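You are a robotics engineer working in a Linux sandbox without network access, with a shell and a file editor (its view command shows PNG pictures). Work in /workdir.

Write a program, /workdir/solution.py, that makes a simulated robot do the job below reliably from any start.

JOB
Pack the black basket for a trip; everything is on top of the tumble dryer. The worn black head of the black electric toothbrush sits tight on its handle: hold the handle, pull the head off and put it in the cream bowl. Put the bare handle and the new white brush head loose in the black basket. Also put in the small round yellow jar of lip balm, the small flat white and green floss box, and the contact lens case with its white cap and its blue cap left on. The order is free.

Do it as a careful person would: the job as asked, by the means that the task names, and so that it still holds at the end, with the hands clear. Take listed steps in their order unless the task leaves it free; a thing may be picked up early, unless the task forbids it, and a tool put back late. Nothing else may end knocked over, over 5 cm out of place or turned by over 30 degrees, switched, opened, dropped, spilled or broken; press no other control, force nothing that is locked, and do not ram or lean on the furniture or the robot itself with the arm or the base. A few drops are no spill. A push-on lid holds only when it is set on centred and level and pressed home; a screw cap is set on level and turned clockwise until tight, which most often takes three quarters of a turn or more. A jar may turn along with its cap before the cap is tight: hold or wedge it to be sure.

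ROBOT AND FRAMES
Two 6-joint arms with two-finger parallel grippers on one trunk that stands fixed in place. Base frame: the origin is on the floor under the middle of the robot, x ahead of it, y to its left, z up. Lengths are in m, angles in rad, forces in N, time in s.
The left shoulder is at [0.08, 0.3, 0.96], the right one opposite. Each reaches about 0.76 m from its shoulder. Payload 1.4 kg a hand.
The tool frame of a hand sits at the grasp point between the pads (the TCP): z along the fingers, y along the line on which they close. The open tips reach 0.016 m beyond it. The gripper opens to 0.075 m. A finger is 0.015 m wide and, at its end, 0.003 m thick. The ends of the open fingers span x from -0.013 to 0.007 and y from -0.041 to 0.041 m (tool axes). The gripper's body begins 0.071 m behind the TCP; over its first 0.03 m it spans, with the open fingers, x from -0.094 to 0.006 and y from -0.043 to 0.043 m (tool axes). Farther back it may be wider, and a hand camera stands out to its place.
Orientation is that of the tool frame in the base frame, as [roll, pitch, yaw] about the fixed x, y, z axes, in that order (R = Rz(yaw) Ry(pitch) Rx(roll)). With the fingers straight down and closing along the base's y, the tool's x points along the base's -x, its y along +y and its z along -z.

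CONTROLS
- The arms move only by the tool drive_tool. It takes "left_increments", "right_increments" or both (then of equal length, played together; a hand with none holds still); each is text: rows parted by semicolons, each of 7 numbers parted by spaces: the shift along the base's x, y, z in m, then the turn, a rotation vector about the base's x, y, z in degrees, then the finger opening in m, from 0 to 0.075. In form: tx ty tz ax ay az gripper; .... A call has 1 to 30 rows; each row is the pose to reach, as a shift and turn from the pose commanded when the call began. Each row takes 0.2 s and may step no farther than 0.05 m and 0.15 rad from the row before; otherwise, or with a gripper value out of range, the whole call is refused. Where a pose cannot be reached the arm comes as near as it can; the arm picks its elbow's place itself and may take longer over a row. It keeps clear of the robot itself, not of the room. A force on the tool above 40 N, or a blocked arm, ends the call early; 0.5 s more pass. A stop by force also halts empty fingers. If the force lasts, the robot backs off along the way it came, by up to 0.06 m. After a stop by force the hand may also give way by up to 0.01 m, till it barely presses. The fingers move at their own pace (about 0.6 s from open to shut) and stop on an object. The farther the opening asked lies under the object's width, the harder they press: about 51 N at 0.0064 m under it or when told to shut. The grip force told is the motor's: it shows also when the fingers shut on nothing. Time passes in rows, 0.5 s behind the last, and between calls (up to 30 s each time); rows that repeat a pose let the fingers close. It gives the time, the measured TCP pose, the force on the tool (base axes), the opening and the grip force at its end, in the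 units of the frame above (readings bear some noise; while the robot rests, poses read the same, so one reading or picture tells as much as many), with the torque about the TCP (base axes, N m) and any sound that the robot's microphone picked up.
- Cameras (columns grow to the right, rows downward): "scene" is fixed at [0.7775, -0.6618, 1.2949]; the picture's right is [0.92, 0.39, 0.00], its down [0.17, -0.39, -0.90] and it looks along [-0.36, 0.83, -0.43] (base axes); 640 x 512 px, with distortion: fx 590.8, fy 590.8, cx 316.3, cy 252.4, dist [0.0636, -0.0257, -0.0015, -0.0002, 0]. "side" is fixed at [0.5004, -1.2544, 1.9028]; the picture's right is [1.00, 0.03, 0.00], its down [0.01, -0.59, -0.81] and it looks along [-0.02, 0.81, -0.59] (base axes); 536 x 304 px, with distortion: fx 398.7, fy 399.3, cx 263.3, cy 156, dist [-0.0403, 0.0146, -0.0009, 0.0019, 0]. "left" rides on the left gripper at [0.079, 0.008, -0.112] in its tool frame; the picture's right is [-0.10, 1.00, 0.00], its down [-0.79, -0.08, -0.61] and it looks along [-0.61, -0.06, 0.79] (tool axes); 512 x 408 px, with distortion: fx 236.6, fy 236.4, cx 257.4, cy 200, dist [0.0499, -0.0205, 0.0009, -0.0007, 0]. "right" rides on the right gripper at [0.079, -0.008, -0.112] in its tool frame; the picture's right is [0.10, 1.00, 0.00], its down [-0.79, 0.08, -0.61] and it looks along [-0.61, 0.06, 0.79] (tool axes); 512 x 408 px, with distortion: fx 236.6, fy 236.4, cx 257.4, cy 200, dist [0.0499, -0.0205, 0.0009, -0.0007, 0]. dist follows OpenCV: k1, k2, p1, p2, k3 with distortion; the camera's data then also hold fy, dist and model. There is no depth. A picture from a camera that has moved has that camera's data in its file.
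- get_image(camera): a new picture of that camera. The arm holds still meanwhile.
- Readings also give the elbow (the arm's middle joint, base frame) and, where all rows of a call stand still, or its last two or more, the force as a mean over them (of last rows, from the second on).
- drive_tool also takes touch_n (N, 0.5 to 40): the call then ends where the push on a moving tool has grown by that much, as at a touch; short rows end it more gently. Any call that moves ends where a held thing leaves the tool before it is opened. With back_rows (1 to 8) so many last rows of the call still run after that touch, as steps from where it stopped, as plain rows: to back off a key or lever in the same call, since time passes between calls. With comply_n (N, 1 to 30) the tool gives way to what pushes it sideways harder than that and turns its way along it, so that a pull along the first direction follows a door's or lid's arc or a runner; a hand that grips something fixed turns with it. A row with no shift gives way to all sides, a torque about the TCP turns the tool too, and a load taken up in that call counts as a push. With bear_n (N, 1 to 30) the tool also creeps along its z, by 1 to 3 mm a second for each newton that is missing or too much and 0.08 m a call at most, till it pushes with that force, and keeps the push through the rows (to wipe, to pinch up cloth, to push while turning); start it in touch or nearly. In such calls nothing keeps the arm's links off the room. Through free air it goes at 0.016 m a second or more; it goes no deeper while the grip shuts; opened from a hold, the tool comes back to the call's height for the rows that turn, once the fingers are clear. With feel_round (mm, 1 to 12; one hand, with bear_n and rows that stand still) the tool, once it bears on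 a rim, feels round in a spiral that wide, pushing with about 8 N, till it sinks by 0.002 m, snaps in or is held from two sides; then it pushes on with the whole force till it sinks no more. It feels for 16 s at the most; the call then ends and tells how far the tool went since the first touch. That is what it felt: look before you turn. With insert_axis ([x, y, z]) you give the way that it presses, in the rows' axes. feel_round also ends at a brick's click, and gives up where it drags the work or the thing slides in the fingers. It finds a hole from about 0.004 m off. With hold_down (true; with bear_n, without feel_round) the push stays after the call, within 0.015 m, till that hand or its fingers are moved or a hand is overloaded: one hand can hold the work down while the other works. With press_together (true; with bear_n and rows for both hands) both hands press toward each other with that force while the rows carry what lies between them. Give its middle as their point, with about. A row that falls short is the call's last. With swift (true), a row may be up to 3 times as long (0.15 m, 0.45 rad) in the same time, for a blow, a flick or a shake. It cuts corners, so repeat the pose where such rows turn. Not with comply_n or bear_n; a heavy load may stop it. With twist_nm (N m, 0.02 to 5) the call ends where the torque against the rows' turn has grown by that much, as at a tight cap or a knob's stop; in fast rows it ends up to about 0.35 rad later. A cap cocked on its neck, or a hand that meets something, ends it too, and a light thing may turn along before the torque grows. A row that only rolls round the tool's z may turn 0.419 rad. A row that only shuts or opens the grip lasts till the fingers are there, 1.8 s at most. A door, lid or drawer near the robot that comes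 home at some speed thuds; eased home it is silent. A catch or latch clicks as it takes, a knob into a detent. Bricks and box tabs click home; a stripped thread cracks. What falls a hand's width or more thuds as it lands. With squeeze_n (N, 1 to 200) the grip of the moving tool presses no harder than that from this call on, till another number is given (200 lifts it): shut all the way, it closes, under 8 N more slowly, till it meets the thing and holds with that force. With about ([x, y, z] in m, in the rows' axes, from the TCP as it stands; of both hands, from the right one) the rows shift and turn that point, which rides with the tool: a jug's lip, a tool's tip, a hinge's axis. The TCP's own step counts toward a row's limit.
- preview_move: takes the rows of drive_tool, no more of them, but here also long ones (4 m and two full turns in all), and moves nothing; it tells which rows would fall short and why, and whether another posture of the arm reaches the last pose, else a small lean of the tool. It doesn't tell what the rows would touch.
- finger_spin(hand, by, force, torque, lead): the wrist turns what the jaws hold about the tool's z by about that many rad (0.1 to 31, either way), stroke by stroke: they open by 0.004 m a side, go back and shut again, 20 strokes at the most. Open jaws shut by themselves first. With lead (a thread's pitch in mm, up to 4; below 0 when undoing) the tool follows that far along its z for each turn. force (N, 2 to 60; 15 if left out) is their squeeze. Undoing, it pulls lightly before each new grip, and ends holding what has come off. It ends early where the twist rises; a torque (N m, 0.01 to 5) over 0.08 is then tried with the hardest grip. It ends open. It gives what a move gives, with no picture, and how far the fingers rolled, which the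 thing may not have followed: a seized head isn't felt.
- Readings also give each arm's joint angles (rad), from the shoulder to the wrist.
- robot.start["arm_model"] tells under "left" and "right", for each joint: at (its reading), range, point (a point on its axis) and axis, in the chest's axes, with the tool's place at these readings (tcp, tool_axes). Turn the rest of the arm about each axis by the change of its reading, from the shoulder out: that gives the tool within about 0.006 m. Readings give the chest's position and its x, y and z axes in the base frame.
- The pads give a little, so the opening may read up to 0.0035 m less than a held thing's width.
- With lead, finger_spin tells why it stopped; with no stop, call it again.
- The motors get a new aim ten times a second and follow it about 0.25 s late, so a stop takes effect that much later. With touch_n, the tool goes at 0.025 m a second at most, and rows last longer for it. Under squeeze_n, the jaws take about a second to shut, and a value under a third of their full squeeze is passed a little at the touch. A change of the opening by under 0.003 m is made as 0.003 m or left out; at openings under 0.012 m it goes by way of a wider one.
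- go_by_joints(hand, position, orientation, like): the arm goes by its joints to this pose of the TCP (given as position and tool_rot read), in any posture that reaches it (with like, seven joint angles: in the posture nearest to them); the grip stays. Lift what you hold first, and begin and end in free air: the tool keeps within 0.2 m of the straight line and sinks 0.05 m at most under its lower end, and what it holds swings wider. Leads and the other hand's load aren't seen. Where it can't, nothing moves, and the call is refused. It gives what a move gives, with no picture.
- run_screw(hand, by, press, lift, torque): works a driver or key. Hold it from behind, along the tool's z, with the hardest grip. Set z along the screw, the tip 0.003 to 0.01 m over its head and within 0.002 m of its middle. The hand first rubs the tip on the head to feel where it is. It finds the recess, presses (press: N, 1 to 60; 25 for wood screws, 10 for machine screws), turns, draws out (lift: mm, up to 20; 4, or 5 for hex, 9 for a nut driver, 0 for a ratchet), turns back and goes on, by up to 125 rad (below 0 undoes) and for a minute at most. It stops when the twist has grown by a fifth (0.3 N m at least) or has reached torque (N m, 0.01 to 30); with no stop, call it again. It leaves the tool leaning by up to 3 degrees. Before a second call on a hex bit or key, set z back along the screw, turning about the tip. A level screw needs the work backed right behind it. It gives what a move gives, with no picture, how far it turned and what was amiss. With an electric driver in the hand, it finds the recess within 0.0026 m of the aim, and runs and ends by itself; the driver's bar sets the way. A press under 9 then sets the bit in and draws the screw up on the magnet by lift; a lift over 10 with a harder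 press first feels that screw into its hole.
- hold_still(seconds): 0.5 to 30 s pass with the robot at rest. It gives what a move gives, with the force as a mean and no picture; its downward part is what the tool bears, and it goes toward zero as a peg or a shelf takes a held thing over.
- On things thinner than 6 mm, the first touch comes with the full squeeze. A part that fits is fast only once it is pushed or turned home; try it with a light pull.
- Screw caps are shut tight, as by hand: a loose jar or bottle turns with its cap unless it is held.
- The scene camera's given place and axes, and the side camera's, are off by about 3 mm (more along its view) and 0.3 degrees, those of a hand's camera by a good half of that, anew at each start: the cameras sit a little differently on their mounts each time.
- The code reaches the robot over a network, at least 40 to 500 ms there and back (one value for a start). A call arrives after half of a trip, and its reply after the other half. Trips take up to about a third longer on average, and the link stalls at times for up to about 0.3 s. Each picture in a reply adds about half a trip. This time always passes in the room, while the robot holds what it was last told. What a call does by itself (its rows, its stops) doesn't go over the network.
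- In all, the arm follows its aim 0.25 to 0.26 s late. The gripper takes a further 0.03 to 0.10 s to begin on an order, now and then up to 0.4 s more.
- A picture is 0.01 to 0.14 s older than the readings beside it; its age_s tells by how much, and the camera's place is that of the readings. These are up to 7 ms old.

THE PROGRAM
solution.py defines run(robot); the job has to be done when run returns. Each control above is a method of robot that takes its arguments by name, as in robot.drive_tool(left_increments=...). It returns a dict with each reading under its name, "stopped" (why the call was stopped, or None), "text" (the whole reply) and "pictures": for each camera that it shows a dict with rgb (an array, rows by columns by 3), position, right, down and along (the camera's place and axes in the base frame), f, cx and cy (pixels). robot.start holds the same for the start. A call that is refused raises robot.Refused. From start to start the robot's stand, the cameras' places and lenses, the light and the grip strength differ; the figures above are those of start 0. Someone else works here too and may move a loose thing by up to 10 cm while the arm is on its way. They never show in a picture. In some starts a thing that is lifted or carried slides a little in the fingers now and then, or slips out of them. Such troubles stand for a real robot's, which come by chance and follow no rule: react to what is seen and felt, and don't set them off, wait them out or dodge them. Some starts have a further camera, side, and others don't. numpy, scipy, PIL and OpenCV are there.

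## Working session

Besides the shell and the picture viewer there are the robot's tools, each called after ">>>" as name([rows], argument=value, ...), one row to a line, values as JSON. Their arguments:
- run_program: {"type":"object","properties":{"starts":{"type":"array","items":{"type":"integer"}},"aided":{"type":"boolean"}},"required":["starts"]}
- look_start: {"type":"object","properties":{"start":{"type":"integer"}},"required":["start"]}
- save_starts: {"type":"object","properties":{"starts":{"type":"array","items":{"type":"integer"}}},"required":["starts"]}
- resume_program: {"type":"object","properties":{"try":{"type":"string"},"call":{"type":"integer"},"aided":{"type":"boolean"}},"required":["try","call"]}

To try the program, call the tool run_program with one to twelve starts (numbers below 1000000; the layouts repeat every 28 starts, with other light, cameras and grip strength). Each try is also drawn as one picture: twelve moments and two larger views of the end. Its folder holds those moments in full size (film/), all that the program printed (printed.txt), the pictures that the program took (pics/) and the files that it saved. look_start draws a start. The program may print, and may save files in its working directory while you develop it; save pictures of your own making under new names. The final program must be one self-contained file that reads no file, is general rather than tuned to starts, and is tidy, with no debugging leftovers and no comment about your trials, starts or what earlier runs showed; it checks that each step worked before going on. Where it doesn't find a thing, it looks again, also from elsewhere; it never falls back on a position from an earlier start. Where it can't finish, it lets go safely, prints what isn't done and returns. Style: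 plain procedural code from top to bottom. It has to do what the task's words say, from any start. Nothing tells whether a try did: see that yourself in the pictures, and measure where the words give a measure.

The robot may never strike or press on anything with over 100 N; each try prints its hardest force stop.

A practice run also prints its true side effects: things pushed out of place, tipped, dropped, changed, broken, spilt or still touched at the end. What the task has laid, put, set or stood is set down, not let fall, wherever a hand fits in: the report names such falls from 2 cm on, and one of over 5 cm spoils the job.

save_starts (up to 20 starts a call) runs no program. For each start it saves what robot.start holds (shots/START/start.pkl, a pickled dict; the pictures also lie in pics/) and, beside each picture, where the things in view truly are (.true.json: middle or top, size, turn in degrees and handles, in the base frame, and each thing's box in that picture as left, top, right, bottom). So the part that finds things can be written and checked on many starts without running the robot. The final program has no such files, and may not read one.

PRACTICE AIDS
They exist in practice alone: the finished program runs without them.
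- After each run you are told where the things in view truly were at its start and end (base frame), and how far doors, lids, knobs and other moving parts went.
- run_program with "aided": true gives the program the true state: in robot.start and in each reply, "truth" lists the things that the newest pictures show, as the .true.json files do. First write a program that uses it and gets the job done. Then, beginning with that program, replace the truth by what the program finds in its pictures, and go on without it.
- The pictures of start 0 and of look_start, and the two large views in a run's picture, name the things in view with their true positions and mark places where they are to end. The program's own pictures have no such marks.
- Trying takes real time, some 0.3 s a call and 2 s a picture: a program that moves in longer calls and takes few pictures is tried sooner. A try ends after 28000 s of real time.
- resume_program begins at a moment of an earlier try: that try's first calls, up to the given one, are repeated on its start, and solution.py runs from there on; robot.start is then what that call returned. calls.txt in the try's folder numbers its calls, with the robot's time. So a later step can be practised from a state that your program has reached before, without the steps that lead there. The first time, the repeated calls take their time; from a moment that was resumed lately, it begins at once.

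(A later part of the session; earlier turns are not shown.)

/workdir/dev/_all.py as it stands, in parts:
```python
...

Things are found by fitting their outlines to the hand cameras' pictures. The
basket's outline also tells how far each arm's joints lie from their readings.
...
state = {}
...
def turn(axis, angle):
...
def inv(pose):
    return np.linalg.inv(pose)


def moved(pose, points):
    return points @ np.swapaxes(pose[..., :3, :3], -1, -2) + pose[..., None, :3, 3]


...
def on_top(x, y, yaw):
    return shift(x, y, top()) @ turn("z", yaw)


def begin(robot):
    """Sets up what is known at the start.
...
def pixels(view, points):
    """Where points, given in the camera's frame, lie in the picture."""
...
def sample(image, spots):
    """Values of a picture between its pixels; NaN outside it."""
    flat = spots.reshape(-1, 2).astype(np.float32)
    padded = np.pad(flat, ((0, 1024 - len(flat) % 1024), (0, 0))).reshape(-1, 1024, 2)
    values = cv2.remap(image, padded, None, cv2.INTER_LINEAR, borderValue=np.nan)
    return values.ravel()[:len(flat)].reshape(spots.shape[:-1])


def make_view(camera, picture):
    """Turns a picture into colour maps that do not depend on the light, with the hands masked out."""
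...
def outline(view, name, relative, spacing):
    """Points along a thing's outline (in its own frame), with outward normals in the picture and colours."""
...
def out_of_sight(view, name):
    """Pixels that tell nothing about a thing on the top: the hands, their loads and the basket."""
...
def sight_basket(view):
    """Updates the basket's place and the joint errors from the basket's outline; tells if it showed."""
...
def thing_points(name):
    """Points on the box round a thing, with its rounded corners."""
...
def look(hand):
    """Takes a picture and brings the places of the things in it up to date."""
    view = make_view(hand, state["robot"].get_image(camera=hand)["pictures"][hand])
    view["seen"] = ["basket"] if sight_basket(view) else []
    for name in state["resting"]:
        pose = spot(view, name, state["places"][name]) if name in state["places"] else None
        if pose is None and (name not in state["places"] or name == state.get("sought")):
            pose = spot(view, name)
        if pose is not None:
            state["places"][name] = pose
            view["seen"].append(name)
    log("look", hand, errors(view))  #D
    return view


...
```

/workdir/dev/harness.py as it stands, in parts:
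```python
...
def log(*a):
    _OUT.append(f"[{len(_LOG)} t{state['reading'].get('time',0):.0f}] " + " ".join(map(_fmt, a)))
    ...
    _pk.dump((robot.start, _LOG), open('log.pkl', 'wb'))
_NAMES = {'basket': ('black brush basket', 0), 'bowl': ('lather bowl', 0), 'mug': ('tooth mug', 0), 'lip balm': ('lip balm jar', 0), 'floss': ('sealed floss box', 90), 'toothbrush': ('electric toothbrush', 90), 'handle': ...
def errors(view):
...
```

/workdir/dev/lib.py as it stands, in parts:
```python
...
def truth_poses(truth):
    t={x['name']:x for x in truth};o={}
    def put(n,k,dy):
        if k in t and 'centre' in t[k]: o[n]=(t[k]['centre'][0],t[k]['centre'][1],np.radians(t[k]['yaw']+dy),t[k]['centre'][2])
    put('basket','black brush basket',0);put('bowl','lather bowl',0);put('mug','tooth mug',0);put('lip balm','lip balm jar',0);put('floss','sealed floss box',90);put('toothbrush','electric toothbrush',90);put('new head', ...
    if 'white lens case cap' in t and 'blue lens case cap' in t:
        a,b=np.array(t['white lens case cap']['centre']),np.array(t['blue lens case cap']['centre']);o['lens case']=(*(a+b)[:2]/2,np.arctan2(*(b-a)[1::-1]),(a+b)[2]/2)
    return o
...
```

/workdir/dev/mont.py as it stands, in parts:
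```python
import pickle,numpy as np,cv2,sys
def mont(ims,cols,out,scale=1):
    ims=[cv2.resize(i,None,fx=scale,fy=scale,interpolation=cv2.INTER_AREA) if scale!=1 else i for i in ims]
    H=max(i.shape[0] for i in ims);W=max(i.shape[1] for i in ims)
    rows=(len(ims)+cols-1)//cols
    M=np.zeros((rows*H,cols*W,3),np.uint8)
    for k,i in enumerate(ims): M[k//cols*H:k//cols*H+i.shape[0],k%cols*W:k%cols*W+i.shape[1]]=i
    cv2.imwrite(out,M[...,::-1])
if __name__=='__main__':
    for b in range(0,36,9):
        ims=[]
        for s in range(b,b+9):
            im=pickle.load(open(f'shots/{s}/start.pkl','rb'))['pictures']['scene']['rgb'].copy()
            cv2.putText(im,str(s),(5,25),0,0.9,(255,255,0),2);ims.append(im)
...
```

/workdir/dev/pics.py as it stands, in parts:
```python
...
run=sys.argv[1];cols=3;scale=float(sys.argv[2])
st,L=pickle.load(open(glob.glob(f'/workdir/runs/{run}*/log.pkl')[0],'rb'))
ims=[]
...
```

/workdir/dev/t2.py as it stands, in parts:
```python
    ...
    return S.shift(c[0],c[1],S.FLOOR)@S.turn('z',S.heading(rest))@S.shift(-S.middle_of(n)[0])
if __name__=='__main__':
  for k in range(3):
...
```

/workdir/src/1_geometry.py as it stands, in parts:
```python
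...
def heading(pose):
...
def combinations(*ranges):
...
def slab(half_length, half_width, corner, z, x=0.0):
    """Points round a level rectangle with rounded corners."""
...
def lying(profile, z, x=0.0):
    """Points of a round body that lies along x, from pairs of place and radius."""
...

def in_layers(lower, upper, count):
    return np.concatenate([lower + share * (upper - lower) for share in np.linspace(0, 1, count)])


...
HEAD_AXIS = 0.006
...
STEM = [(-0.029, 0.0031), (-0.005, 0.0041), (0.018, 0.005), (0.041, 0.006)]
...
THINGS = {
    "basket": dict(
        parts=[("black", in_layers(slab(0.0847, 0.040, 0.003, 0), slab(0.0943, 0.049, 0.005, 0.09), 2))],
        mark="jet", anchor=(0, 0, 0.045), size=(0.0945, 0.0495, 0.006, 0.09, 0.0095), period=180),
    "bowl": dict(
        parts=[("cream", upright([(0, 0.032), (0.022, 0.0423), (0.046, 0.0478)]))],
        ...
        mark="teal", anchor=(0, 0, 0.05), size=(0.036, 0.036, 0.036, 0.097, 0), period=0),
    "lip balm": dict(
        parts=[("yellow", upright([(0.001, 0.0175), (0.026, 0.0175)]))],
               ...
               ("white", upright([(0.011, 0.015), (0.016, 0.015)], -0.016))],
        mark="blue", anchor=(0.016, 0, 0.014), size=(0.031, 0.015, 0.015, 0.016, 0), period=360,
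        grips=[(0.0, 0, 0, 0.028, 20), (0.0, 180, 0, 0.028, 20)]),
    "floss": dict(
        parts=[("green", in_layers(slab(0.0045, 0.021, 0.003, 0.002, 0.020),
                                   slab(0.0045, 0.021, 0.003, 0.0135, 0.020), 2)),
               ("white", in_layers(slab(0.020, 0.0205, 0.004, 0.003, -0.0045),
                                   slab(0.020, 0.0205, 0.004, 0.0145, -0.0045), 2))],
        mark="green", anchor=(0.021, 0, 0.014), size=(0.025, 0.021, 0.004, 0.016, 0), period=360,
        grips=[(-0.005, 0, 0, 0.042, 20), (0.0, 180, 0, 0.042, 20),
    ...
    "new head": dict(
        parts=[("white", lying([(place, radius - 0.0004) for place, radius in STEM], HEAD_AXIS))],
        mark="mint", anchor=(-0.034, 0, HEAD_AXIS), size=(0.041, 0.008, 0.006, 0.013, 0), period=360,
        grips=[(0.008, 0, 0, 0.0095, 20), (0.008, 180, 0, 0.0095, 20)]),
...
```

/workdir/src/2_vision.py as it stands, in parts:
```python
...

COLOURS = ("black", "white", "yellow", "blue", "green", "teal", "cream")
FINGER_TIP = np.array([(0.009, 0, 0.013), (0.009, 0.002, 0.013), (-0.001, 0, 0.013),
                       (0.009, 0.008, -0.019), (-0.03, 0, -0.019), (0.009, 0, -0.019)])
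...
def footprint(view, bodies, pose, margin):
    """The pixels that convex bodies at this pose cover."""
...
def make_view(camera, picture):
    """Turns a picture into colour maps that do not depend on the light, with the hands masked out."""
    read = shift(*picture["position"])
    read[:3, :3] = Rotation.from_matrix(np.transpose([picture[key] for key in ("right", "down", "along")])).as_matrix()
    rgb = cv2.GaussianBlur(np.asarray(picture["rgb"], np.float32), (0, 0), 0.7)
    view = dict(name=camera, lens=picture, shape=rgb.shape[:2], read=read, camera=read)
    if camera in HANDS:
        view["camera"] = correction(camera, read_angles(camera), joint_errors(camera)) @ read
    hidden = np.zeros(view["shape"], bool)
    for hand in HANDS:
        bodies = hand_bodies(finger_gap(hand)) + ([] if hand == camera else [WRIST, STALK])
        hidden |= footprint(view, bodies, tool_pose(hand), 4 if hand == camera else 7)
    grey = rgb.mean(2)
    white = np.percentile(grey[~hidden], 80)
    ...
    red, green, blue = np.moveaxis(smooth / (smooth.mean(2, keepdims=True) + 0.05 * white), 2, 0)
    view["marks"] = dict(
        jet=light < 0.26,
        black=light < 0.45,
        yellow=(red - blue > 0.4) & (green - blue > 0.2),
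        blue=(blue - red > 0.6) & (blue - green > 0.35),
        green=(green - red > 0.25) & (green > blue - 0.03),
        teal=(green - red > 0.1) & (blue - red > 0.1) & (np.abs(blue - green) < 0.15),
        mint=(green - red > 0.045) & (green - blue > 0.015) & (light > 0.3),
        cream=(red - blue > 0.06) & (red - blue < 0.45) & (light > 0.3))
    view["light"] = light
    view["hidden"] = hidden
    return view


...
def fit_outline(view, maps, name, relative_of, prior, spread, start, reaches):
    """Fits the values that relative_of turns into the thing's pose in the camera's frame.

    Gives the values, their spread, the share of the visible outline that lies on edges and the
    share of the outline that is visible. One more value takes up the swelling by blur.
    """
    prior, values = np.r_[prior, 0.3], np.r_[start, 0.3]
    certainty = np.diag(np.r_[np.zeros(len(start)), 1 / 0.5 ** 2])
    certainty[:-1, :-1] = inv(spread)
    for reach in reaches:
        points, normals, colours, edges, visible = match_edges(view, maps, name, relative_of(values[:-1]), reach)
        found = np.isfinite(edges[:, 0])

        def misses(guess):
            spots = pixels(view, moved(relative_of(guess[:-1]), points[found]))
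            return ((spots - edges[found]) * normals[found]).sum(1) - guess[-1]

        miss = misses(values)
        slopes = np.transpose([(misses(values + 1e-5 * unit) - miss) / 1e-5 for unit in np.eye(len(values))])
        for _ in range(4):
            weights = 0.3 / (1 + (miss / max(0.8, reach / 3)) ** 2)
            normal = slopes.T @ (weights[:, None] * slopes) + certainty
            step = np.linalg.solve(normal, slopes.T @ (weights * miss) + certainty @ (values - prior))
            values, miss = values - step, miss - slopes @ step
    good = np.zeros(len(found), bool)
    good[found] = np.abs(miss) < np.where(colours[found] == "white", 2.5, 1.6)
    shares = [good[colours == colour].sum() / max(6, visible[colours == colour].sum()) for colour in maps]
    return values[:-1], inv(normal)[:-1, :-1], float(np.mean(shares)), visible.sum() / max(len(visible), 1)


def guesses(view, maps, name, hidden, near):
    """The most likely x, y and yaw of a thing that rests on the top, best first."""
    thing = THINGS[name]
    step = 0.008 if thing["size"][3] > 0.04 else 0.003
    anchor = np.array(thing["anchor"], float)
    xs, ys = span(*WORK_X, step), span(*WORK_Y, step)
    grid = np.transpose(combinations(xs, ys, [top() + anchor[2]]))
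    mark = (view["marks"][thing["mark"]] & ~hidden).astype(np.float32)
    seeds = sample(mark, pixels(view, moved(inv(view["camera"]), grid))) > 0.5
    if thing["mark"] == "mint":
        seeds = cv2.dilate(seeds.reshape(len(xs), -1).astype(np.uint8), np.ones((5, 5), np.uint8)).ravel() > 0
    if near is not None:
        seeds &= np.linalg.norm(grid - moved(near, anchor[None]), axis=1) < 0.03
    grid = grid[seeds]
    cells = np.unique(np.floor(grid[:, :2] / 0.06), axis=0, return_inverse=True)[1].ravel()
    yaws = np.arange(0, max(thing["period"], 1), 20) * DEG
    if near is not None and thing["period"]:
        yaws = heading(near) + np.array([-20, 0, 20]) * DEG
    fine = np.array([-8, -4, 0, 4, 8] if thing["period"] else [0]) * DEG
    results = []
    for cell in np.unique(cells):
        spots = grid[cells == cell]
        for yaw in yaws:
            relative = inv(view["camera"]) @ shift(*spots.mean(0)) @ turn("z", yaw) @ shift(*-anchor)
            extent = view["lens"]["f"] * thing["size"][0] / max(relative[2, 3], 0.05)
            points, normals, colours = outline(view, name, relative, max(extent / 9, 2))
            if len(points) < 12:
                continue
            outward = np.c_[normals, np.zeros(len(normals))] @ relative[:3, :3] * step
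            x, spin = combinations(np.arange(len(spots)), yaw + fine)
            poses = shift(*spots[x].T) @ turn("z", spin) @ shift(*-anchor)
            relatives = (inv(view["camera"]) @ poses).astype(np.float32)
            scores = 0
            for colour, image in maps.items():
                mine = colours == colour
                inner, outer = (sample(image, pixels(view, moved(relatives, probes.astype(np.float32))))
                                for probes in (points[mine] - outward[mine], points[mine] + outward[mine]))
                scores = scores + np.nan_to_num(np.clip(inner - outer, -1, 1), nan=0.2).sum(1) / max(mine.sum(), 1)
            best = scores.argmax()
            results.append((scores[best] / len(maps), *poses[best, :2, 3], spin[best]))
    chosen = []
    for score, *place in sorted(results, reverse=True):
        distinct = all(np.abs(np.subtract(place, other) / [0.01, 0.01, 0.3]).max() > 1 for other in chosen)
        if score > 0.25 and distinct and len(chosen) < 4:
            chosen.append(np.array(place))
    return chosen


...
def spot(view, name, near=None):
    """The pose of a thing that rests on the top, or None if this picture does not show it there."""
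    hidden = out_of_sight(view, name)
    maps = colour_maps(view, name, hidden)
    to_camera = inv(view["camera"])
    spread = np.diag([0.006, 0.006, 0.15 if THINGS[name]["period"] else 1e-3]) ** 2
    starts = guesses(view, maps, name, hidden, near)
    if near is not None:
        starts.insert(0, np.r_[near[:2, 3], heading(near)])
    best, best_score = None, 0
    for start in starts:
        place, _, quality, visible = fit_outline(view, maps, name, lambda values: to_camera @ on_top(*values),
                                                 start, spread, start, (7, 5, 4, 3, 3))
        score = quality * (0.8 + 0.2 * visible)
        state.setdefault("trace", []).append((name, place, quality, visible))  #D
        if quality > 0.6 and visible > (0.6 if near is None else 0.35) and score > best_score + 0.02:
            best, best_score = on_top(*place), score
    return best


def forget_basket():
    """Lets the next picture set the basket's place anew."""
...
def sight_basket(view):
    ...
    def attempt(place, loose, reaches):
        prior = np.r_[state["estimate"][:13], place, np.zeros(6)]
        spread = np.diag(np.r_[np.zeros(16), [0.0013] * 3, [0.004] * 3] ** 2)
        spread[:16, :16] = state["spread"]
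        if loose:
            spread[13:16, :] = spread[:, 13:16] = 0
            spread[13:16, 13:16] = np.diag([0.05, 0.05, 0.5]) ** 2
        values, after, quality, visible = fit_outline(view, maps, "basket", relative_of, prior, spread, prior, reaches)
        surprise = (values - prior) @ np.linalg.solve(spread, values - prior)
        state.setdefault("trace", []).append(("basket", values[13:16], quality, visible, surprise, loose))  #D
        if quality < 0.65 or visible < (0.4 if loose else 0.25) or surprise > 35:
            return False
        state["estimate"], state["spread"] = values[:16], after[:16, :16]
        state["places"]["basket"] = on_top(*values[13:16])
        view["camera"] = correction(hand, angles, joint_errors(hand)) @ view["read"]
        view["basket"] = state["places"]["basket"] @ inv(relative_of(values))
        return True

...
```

View /workdir/dev/v.png

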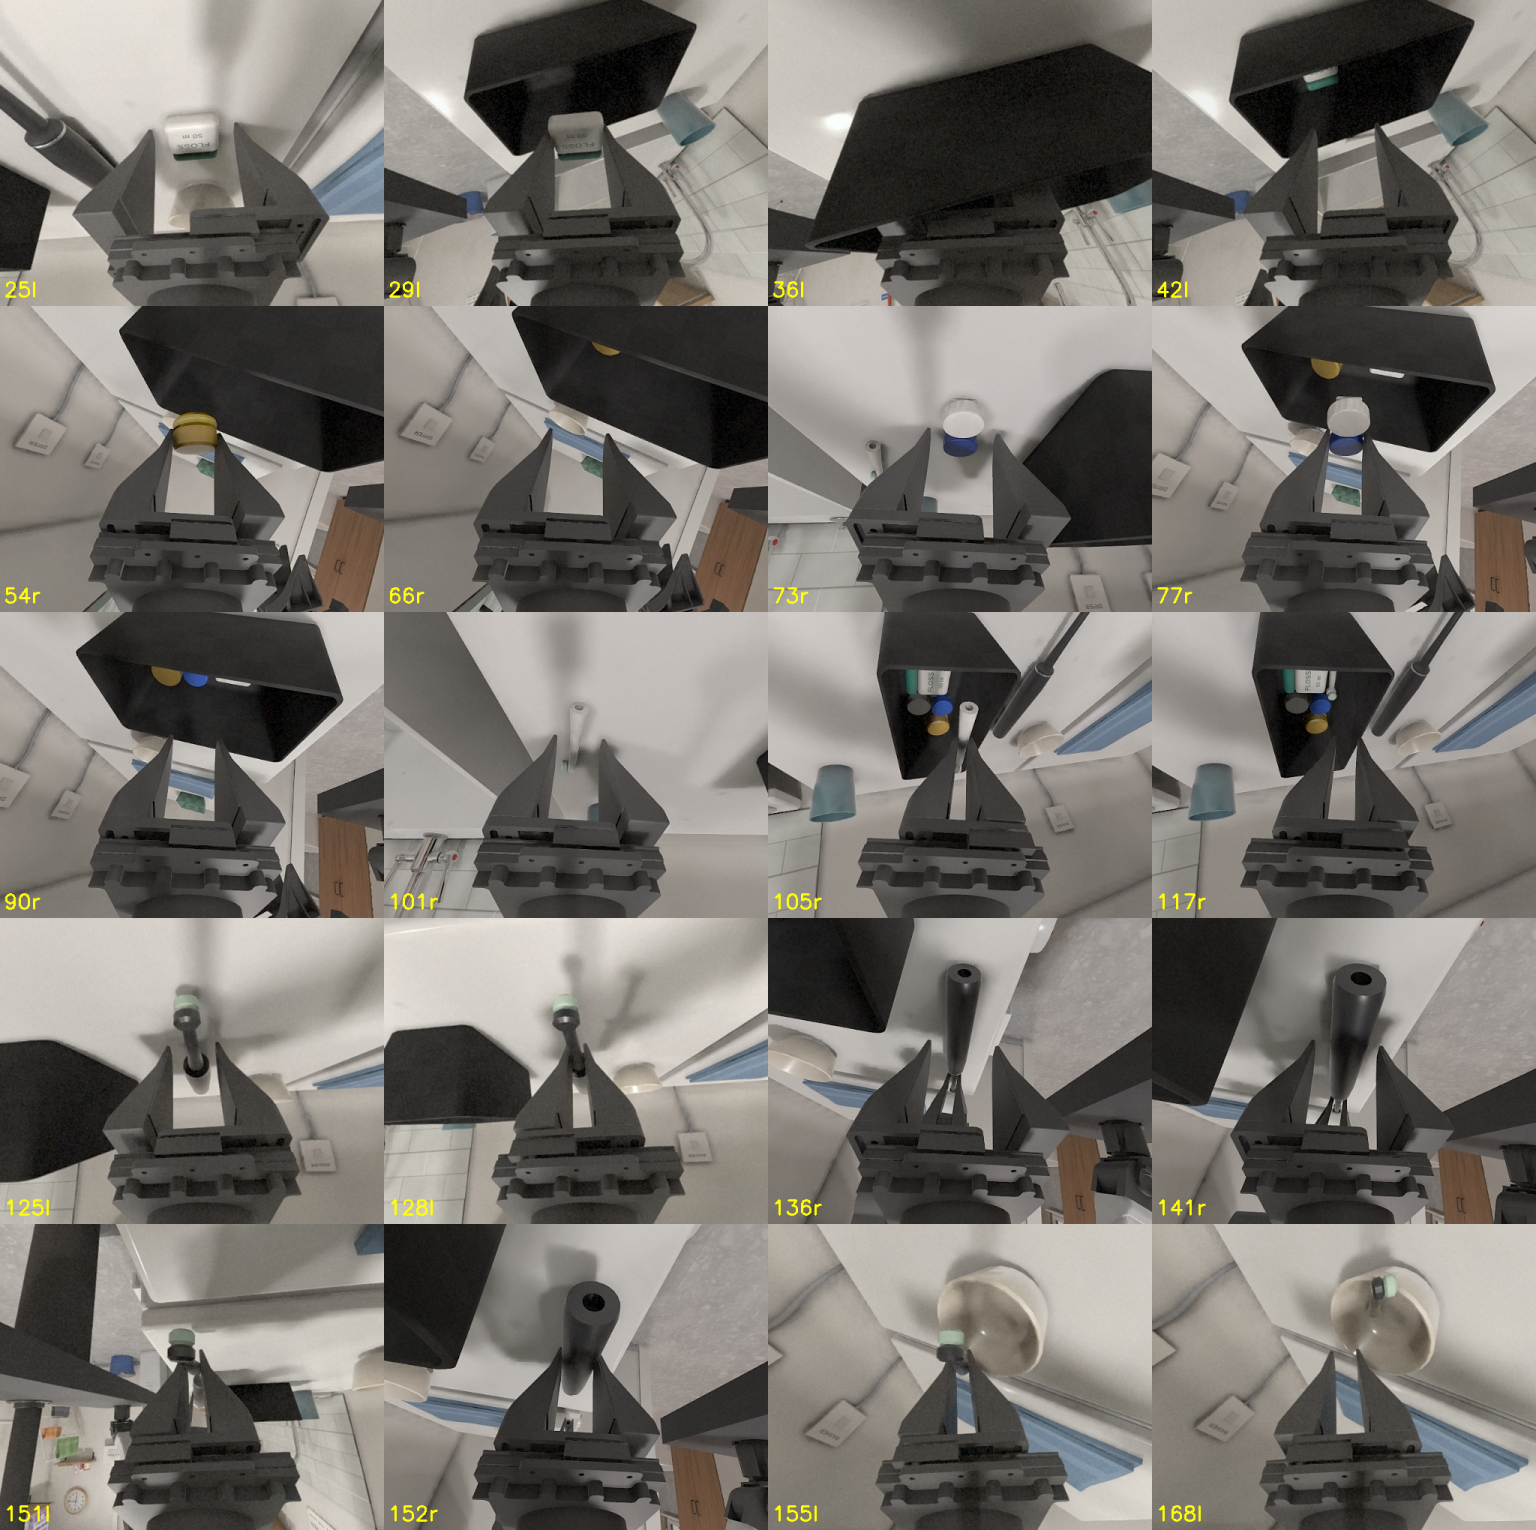

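```bash
cd /workdir && cat > dev/data.py <<'E'
from lib import *
S.log=lambda *a:0
def frames(runs):
    """yields (tag, view, truth poses in the estimate's gauge) with state set up"""
    for run in runs:
      for f in sorted(glob.glob(f'/workdir/runs/{run}*/log.pkl')):
        st,L=pickle.load(open(f,'rb'));tag=f.split('/')[-2].replace('_start','s')
        if 'truth' not in st: continue
        S.begin(types.SimpleNamespace(start=st));T={};old=len(L[0])==3
        for i,l in enumerate(L):
            if old:
                if i not in (2,3,4,5,6,7,8,9,10,11,12,13): continue
                h,o,r=l;S.state['reading']=r
            else:
                n,k,o,sn=l
                if n!='get_image' or k['camera'] not in S.HANDS: continue
                h=k['camera'];S.state.update(sn)
            v=S.make_view(h,o['pictures'][h]);ok=S.sight_basket(v)
            if 'basket' not in S.state['places']: continue
            now=truth_poses(o['truth'])
            for t in o['truth']:
                if t['name']=='contact lens case' and 'lens case' not in now: now['lens case']=(*t['centre'][:2],np.radians(t['yaw']),t['centre'][2])
            T.update(now)
            if 'basket' not in T: continue
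            G=S.state['places']['basket']@S.inv(S.on_top(*T['basket'][:3]))
            held=[n for n,_ in S.state['held'].values()]
            if 'worn head' in held or 'handle' in held or 'worn head' in S.state['packed']: held.append('toothbrush')
            P={n:G@S.on_top(*t[:3]) for n,t in now.items() if n not in held and n not in S.state['packed'] and n not in('worn head',)}
            if 'new head' in P: P['new head']=P['new head']@S.turn('z',-13*S.DEG)
            yield f"{tag}:{i+1}{h[0]}",v,P,ok
def crop(v,n,P,size=190,draw=False):
    c=S.pixels(v,S.moved(S.inv(v['camera'])@P,S.thing_points(n)));m=c.mean(0);r=max(np.abs(c-m).max()*1.25,18)
    k=size/(2*r);M=np.array([[k,0,size/2-k*m[0]],[0,k,size/2-k*m[1]]])
    im=cv2.warpAffine(v['lens']['rgb'],M,(size,size),flags=cv2.INTER_CUBIC)
    if draw is not False:
        rel=S.inv(v['camera'])@draw;p,_,_=S.outline(v,n,rel,2)
        for u in S.pixels(v,S.moved(rel,p))@M[:,:2].T+M[:,2]: cv2.circle(im,(int(u[0]+.5),int(u[1]+.5)),0,(255,0,0),-1)
    return im
def visible(v,n,P):
    rel=S.inv(v['camera'])@P;p,_,_=S.outline(v,n,rel,2)
    if len(p)<5: return 0
    return np.mean(S.sample((~S.out_of_sight(v,n)).astype(np.float32),S.pixels(v,S.moved(rel,p)))>.5)
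if __name__=='__main__':
    n=sys.argv[1];ims=[]
    for tag,v,P,ok in frames(sys.argv[2:]):
        if n in P and visible(v,n,P[n])>.6:
            im=crop(v,n,P[n],draw=P[n]);cv2.putText(im,tag,(2,12),0,.4,(0,0,255),1);ims.append(im)
    print(len(ims));mont(ims[:32],8,'/workdir/dev/v.png')
E
cd dev && python data.py floss 004 008 && cp v.png v2.png && python data.py "new head" 004 008
```

```text
35
33
```

View /workdir/dev/v2.png

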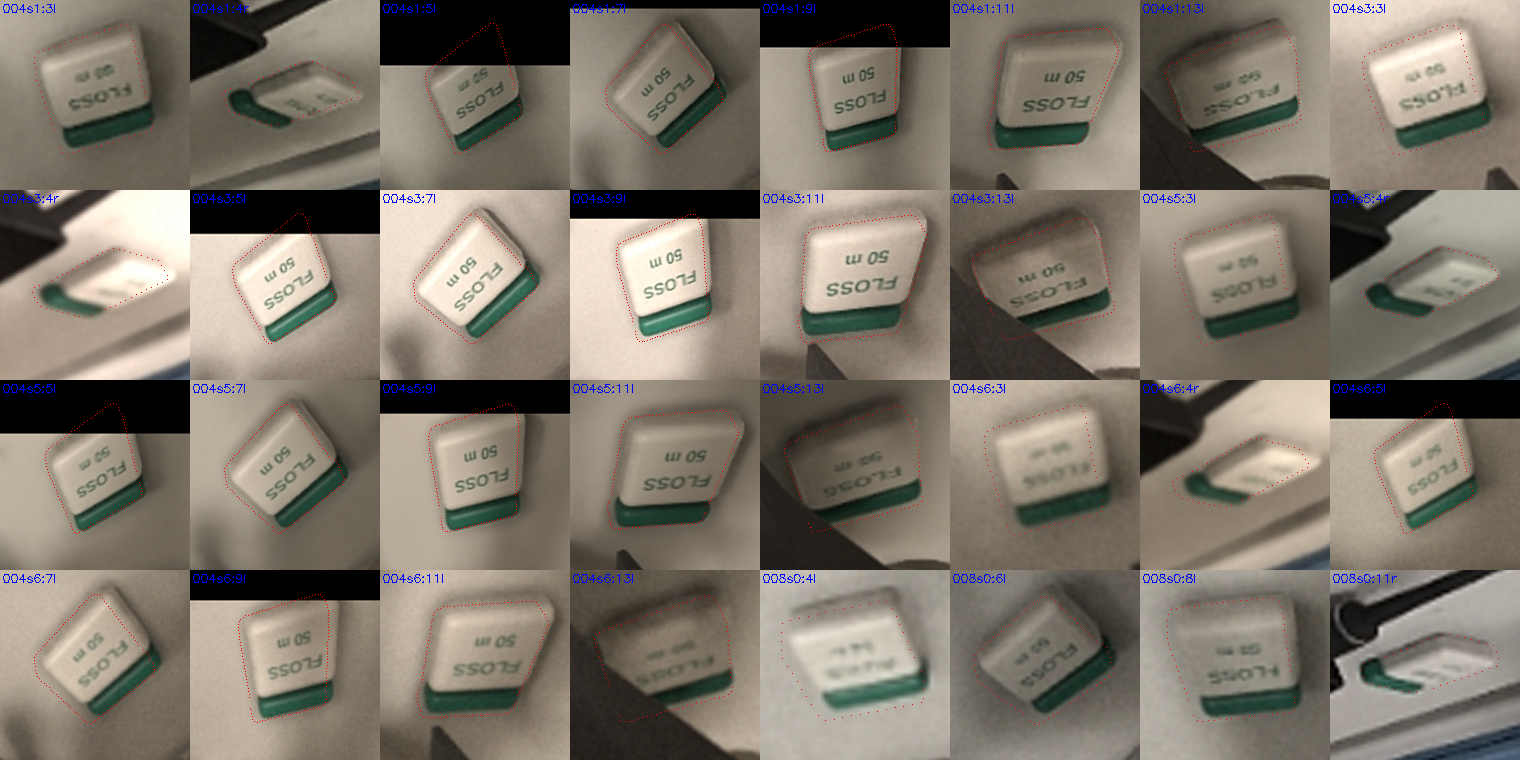

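View /workdir/dev/v.png

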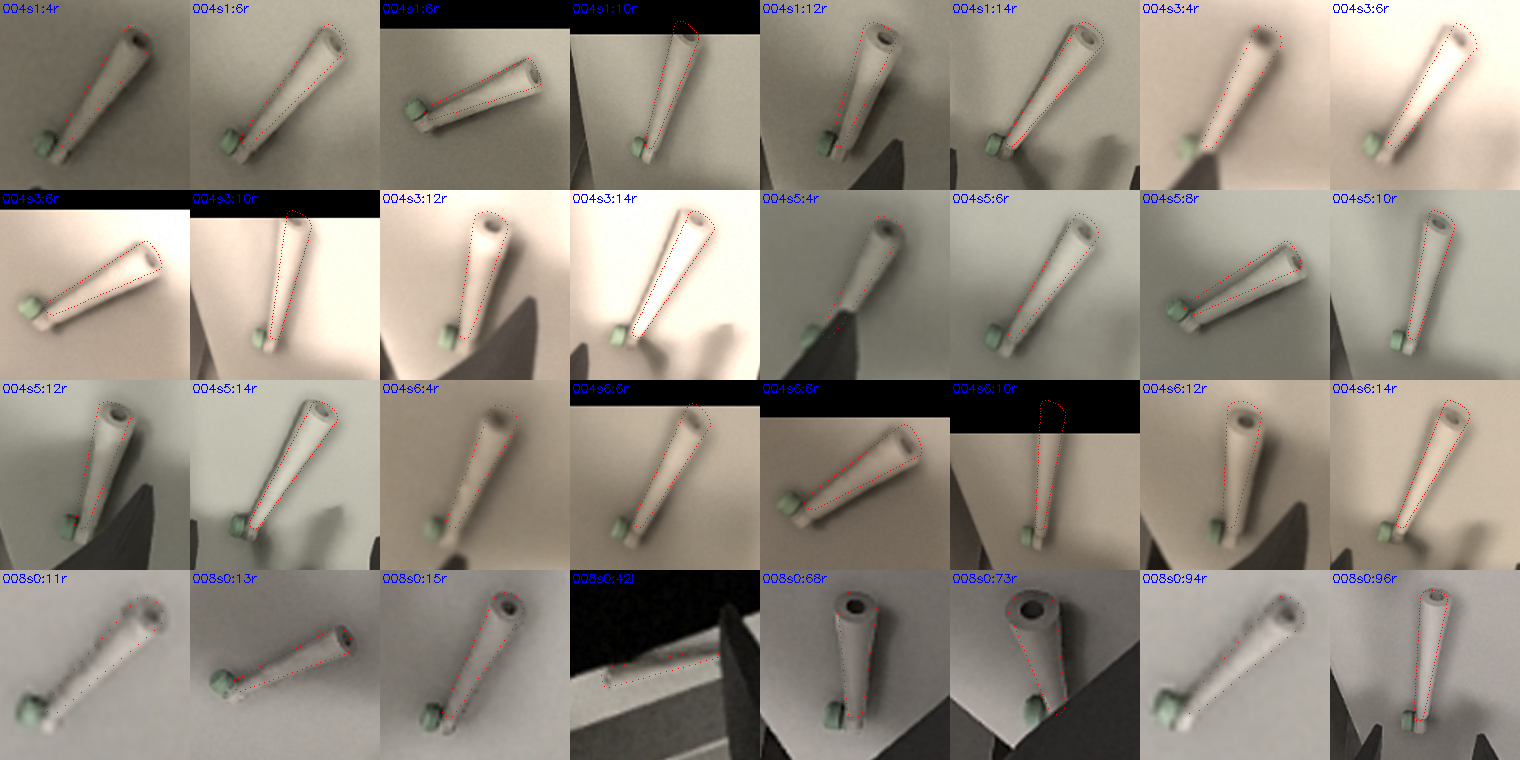

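```bash
cd /workdir && python - <<'E'
s=open('src/1_geometry.py').read()
a=s.index('    "floss": dict(');b=s.index('        mark="green"')
s=s[:a]+'''    "floss": dict(
        parts=[("green", np.concatenate([slab(0.004, 0.0205, 0.002, 0.0145, 0.0195),
                                         slab(0.002, 0.021, 0.002, 0.003, 0.023)])),
               ("white", slab(0.0195, 0.0195, 0.004, 0.015, -0.004))],
        signs=[("print", patch(0.003, 0.010, 0.012, 0.016), 0.0)], faint=0.0,
'''+s[b:]
s=s.replace('''        parts=[("white", lying([(place, radius - 0.0004) for place, radius in STEM], HEAD_AXIS))],
''','''        parts=[("white", lying([(place, radius - 0.001) for place, radius in STEM], HEAD_AXIS + 0.001, -0.002))],
        signs=[("mint", patch(-0.041, -0.027, 0.012, HEAD_AXIS), 0.06),
               ("pale", patch(-0.02, 0.03, 0.004, HEAD_AXIS), 0.8)], faint=0.55,
''')
s=s.replace('''        mark="blue", anchor''','''        faint=0.4, mark="blue", anchor''')
s=s.replace('''def in_layers(''','''def patch(start, end, half_width, z):
    """A grid of points on a level rectangle."""
    return np.transpose(combinations(np.linspace(start, end, 8), np.linspace(-half_width, half_width, 9), [z]))


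def in_layers(''')
open('src/1_geometry.py','w').write(s)

s=open('src/2_vision.py').read()
s=s.replace('COLOURS = ("black", "white", "yellow", "blue", "green", "teal", "cream")\n','')
s=s.replace('''        mint=(green - red > 0.045) & (green - blue > 0.015) & (light > 0.3),
''','''        mint=(green - red > 0.07) & (green - blue > 0.03) & (light > 0.25),
        print=(green - red > 0.035) & (light > 0.25),
        pale=light > 0.35,
''')
s=s.replace('''    Gives the values, their spread, the share of the visible outline that lies on edges and the
    share of the outline that is visible. One more value takes up the swelling by blur.''','''    Gives the values, their spread and, for each colour, the share of the visible outline that lies on
    edges and the share of the outline that is visible. One more value takes up the swelling by blur.''')
s=s.replace('''            weights = 0.3 / (1 + (miss / max(0.8, reach / 3)) ** 2)
''','''            weights = np.where(colours[found] == "white", 0.1, 0.3) / (1 + (miss / max(0.8, reach / 3)) ** 2)
''')
s=s.replace('''    shares = [good[colours == colour].sum() / max(6, visible[colours == colour].sum()) for colour in maps]
    return values[:-1], inv(normal)[:-1, :-1], float(np.mean(shares)), visible.sum() / max(len(visible), 1)
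''','''    parts = [colours == colour for colour in maps]
    quality = np.array([good[part].sum() / max(6, visible[part].sum()) for part in parts])
    shown = np.array([visible[part].sum() / max(1, part.sum()) for part in parts])
    return values[:-1], inv(normal)[:-1, :-1], quality, shown


def signs_of(view, name, relative, hidden):
    """For each of a thing's signs, how far the share of its patch that shows it lies over the least share."""
    shares = []
    for mark, points, least in THINGS[name].get("signs", []):
        values = sample(np.where(hidden, np.nan, view["marks"][mark]).astype(np.float32), pixels(view, moved(relative, points)))
        shares.append(np.nansum(values) / np.isfinite(values).sum() - least if np.isfinite(values).mean() > 0.5 else 0)
    return np.array(shares + [0])
''')
s=s.replace('''    mark = (view["marks"][thing["mark"]] & ~hidden).astype(np.float32)
''','''    taken = hidden.copy()
    for other, pose in state["places"].items():
        if other in view["seen"] and other != name:
            taken |= footprint(view, [thing_points(other)], pose, 5)
    mark = (view["marks"][thing["mark"]] & ~taken).astype(np.float32)
''')
s=s.replace('view = dict(name=camera, lens=picture,','view = dict(name=camera, seen=[], lens=picture,')
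s=s.replace('''    if near is not None:
        seeds &= np.linalg.norm(grid - moved(near, anchor[None]), axis=1) < 0.03
''','''    if near is not None:
        seeds &= np.linalg.norm(grid - moved(near, anchor[None]), axis=1) < 0.03
''')
s=s.replace('''    if near is not None and thing["period"]:
        yaws''','''    if near is not None and thing["period"] and thing["size"][0] > 0.05:
        yaws''')
s=s.replace('''                scores = scores + np.nan_to_num(np.clip(inner - outer, -1, 1), nan=0.2).sum(1) / max(mine.sum(), 1)
''','''                contrast = np.nan_to_num(np.clip(inner - outer, -1, 1), nan=0.2).sum(1) / max(mine.sum(), 1)
                scores = scores + contrast * weights[colour]
''').replace('''            results.append((scores[best] / len(maps), *poses''','''            results.append((scores[best] / sum(weights.values()), *poses''')
s=s.replace('''    results = []
    for cell in''','''    weights = {colour: 0.4 if colour == "white" else 1 for colour in maps}
    results = []
    for cell in''').replace("distinct and len(chosen) < 4","distinct and len(chosen) < 6")
a=s.index('        score = quality * (0.8');b=s.index('    return best\n\n\ndef forget')
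s=s[:a]+'''        signs = signs_of(view, name, to_camera @ on_top(*place), hidden)
        score = (quality * (0.7 + 0.3 * visible)).mean() + 0.5 * np.minimum(signs, 0.4).sum()
        state.setdefault("trace", []).append((name, place, quality, visible, signs, score))  #D
        sound = (quality >= least).all() and signs.min() >= 0 and visible.min() > (0.55 if near is None else 0.35)
        if sound and score > best_score + 0.02:
            best, best_score = on_top(*place), score
'''+s[b:]
s=s.replace('''    best, best_score = None, 0
    for start in starts:''','''    least = [THINGS[name]["faint"] if colour == "white" else 0.65 for colour in maps]
    best, best_score = None, 0
    for start in starts:''')
s=s.replace('''        values, after, quality, visible = fit_outline(view, maps, "basket",''','''        values, after, [quality], [visible] = fit_outline(view, maps, "basket",''')
open('src/2_vision.py','w').write(s)
E
cat > dev/t5.py <<'E'
from data import *
import collections
names=sys.argv[1].split(',') if sys.argv[1]!='all' else ['mug','bowl','lip balm','floss','lens case','toothbrush','new head']
stat=collections.defaultdict(list);bad=[]
for tag,v,P,ok in frames(sys.argv[2:]):
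    v['seen']=['basket'];keep=dict(S.state['places'])
    for n in ['mug','bowl','lip balm','floss','lens case','toothbrush','new head']:
        if n in S.state['packed'] or n in [a for a,_ in S.state['held'].values()] or (n=='toothbrush' and n not in S.state.get('resting',[n])): continue
        if n not in names:
            if n in P and visible(v,n,P[n])>.6: S.state['places'][n]=P[n];v['seen'].append(n)
            continue
        S.state['trace']=[];t0=time.time();E=S.spot(v,n);dt=time.time()-t0
        vis=visible(v,n,P[n]) if n in P else 0
        if E is not None: S.state['places'][n]=E;v['seen'].append(n)
        dist=np.linalg.norm(P[n][:3,3]-v['camera'][:3,3]) if n in P else 9
        if E is None:
            if vis>.75 and dist<.42:
                tr=max(S.state['trace'],key=lambda t:t[-1]) if S.state['trace'] else None
                stat[n].append(('miss',));print(tag,n,'MISS vis %.2f d %.2f'%(vis,dist),*([np.round(x,2) for x in tr[2:]] if tr else []));bad.append((tag,v,n,P[n],S.on_top(*tr[1]) if tr else False))
            continue
        tr=min(S.state['trace'],key=lambda t:np.abs(S.on_top(*t[1])-E).max())
        if n not in P:
            if n!='mug': stat[n].append(('false',));print(tag,n,'FALSE',E[:2,3].round(3),*[np.round(x,2) for x in tr[2:]]);bad.append((tag,v,n,E,E))
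            continue
        D=S.inv(P[n])@E;e=np.r_[D[:2,3]*1e3,S.heading(D)/S.DEG*(S.THINGS[n]['period']>0)]
        if np.abs(e/[14,14,12]).max()>1 and dist<.42 or np.abs(e/[40,40,25]).max()>1: stat[n].append(('wrong',));print(tag,n,'WRONG',e.round(0),'vis %.2f d %.2f'%(vis,dist),*[np.round(x,2) for x in tr[2:]]);bad.append((tag,v,n,E,E))
        else: stat[n].append(('ok',e,dt,dist))
    S.state['places']=keep
for n,l in stat.items():
    e=np.array([x[1] for x in l if x[0]=='ok' and x[3]<.3]);print(n,dict(collections.Counter(x[0] for x in l)),*(('mean',e.mean(0).round(1),'sd',e.std(0).round(1)) if len(e) else ()),'t %.2f'%np.mean([x[2] for x in l if x[0]=='ok']))
ims=[]
for tag,v,n,P,E in bad[:24]:
    im=crop(v,n,P,draw=E);cv2.putText(im,tag+n[:4],(2,12),0,.4,(0,0,255),1);ims.append(im)
if ims: mont(ims,8,'/workdir/dev/v.png')
E
cd dev && time python t5.py all 004 008
```

```text
004s1:4r toothbrush WRONG [147. 277.  10.] vis 0.30 d 0.49 [0.7] [0.82] [0] 0.67
004s1:6r toothbrush WRONG [147. 280.  11.] vis 0.00 d 0.47 [0.69] [0.87] [0] 0.67
004s1:9l toothbrush WRONG [  18.    0. -180.] vis 0.44 d 0.26 [0.73] [1.] [0] 0.73
004s3:4r toothbrush WRONG [200. 275.   7.] vis 0.37 d 0.49 [0.73] [0.76] [0] 0.67
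004s3:9l bowl MISS vis 0.82 d 0.30 [0.24] [0.84] [0] 0.23
004s5:4r toothbrush WRONG [190. 272.   9.] vis 0.42 d 0.49 [0.68] [0.73] [0] 0.63
004s5:4r new head WRONG [ 203. -316. -167.] vis 0.61 d 0.35 [0.92] [0.89] [0.22 0.2  0.  ] 1.1
004s5:6r toothbrush WRONG [145. 268.  10.] vis 0.11 d 0.47 [0.68] [1.] [0] 0.68
004s5:9l toothbrush WRONG [   3.    1. -180.] vis 0.46 d 0.26 [0.78] [1.] [0] 0.78
004s6:6r toothbrush WRONG [ 55. 279. 173.] vis 0.00 d 0.47 [0.65] [0.83] [0] 0.62
004s6:9l toothbrush WRONG [   3.    3. -179.] vis 0.47 d 0.26 [0.79] [1.] [0] 0.79
004s6:10r new head WRONG [-17.  -0.   0.] vis 0.76 d 0.24 [0.91] [1.] [0.03 0.2  0.  ] 1.03
008s0:11r toothbrush WRONG [157. 269.  12.] vis 0.52 d 0.61 [0.69] [1.] [0] 0.69
008s0:11r new head WRONG [ 202. -317. -165.] vis 1.00 d 0.45 [1.] [1.] [0.25 0.2  0.  ] 1.22
008s0:18l toothbrush WRONG [   2.    1. -179.] vis 0.48 d 0.23 [0.77] [0.83] [0] 0.74
008s0:42l new head MISS vis 0.80 d 0.40
008s0:50r lens case WRONG [ -0.   3. -18.] vis 0.82 d 0.14 [0.97 0.58] [1.   0.55] [0] 0.74
008s0:94r toothbrush WRONG [132. 256.   8.] vis 0.52 d 0.60 [0.7] [1.] [0] 0.7
008s0:94r new head WRONG [ 199. -316. -167.] vis 1.00 d 0.44 [0.97] [1.] [0.27 0.2  0.  ] 1.2
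008s0:155l bowl MISS vis 0.78 d 0.18 [0.54] [0.75] [0] 0.5
008s0:168l bowl MISS vis 0.93 d 0.19 [0.31] [0.93] [0] 0.3
bowl {'ok': 35, 'miss': 3} mean [-2.6  3.3  0. ] sd [0. 0. 0.] t 0.04
floss {'ok': 37} mean [-2.4  2.2 -0.3] sd [2.2 1.8 2.3] t 0.09
toothbrush {'ok': 30, 'wrong': 12} mean [1.2 1.3 0.4] sd [2.6 1.1 0.4] t 0.95
lip balm {'ok': 29} mean [1.1 0.7 0. ] sd [1.5 1.7 0. ] t 0.02
lens case {'ok': 24, 'wrong': 1} mean [ 0.5 -1.3 -1. ] sd [1.2 1.7 3.2] t 0.09
new head {'ok': 27, 'wrong': 4, 'miss': 1} mean [-4.5 -1.   0.7] sd [2.7 1.4 0.9] t 0.09
mug {'ok': 17} t 0.04
real	1m30.390s
user	1m30.031s
sys	0m0.495s
```

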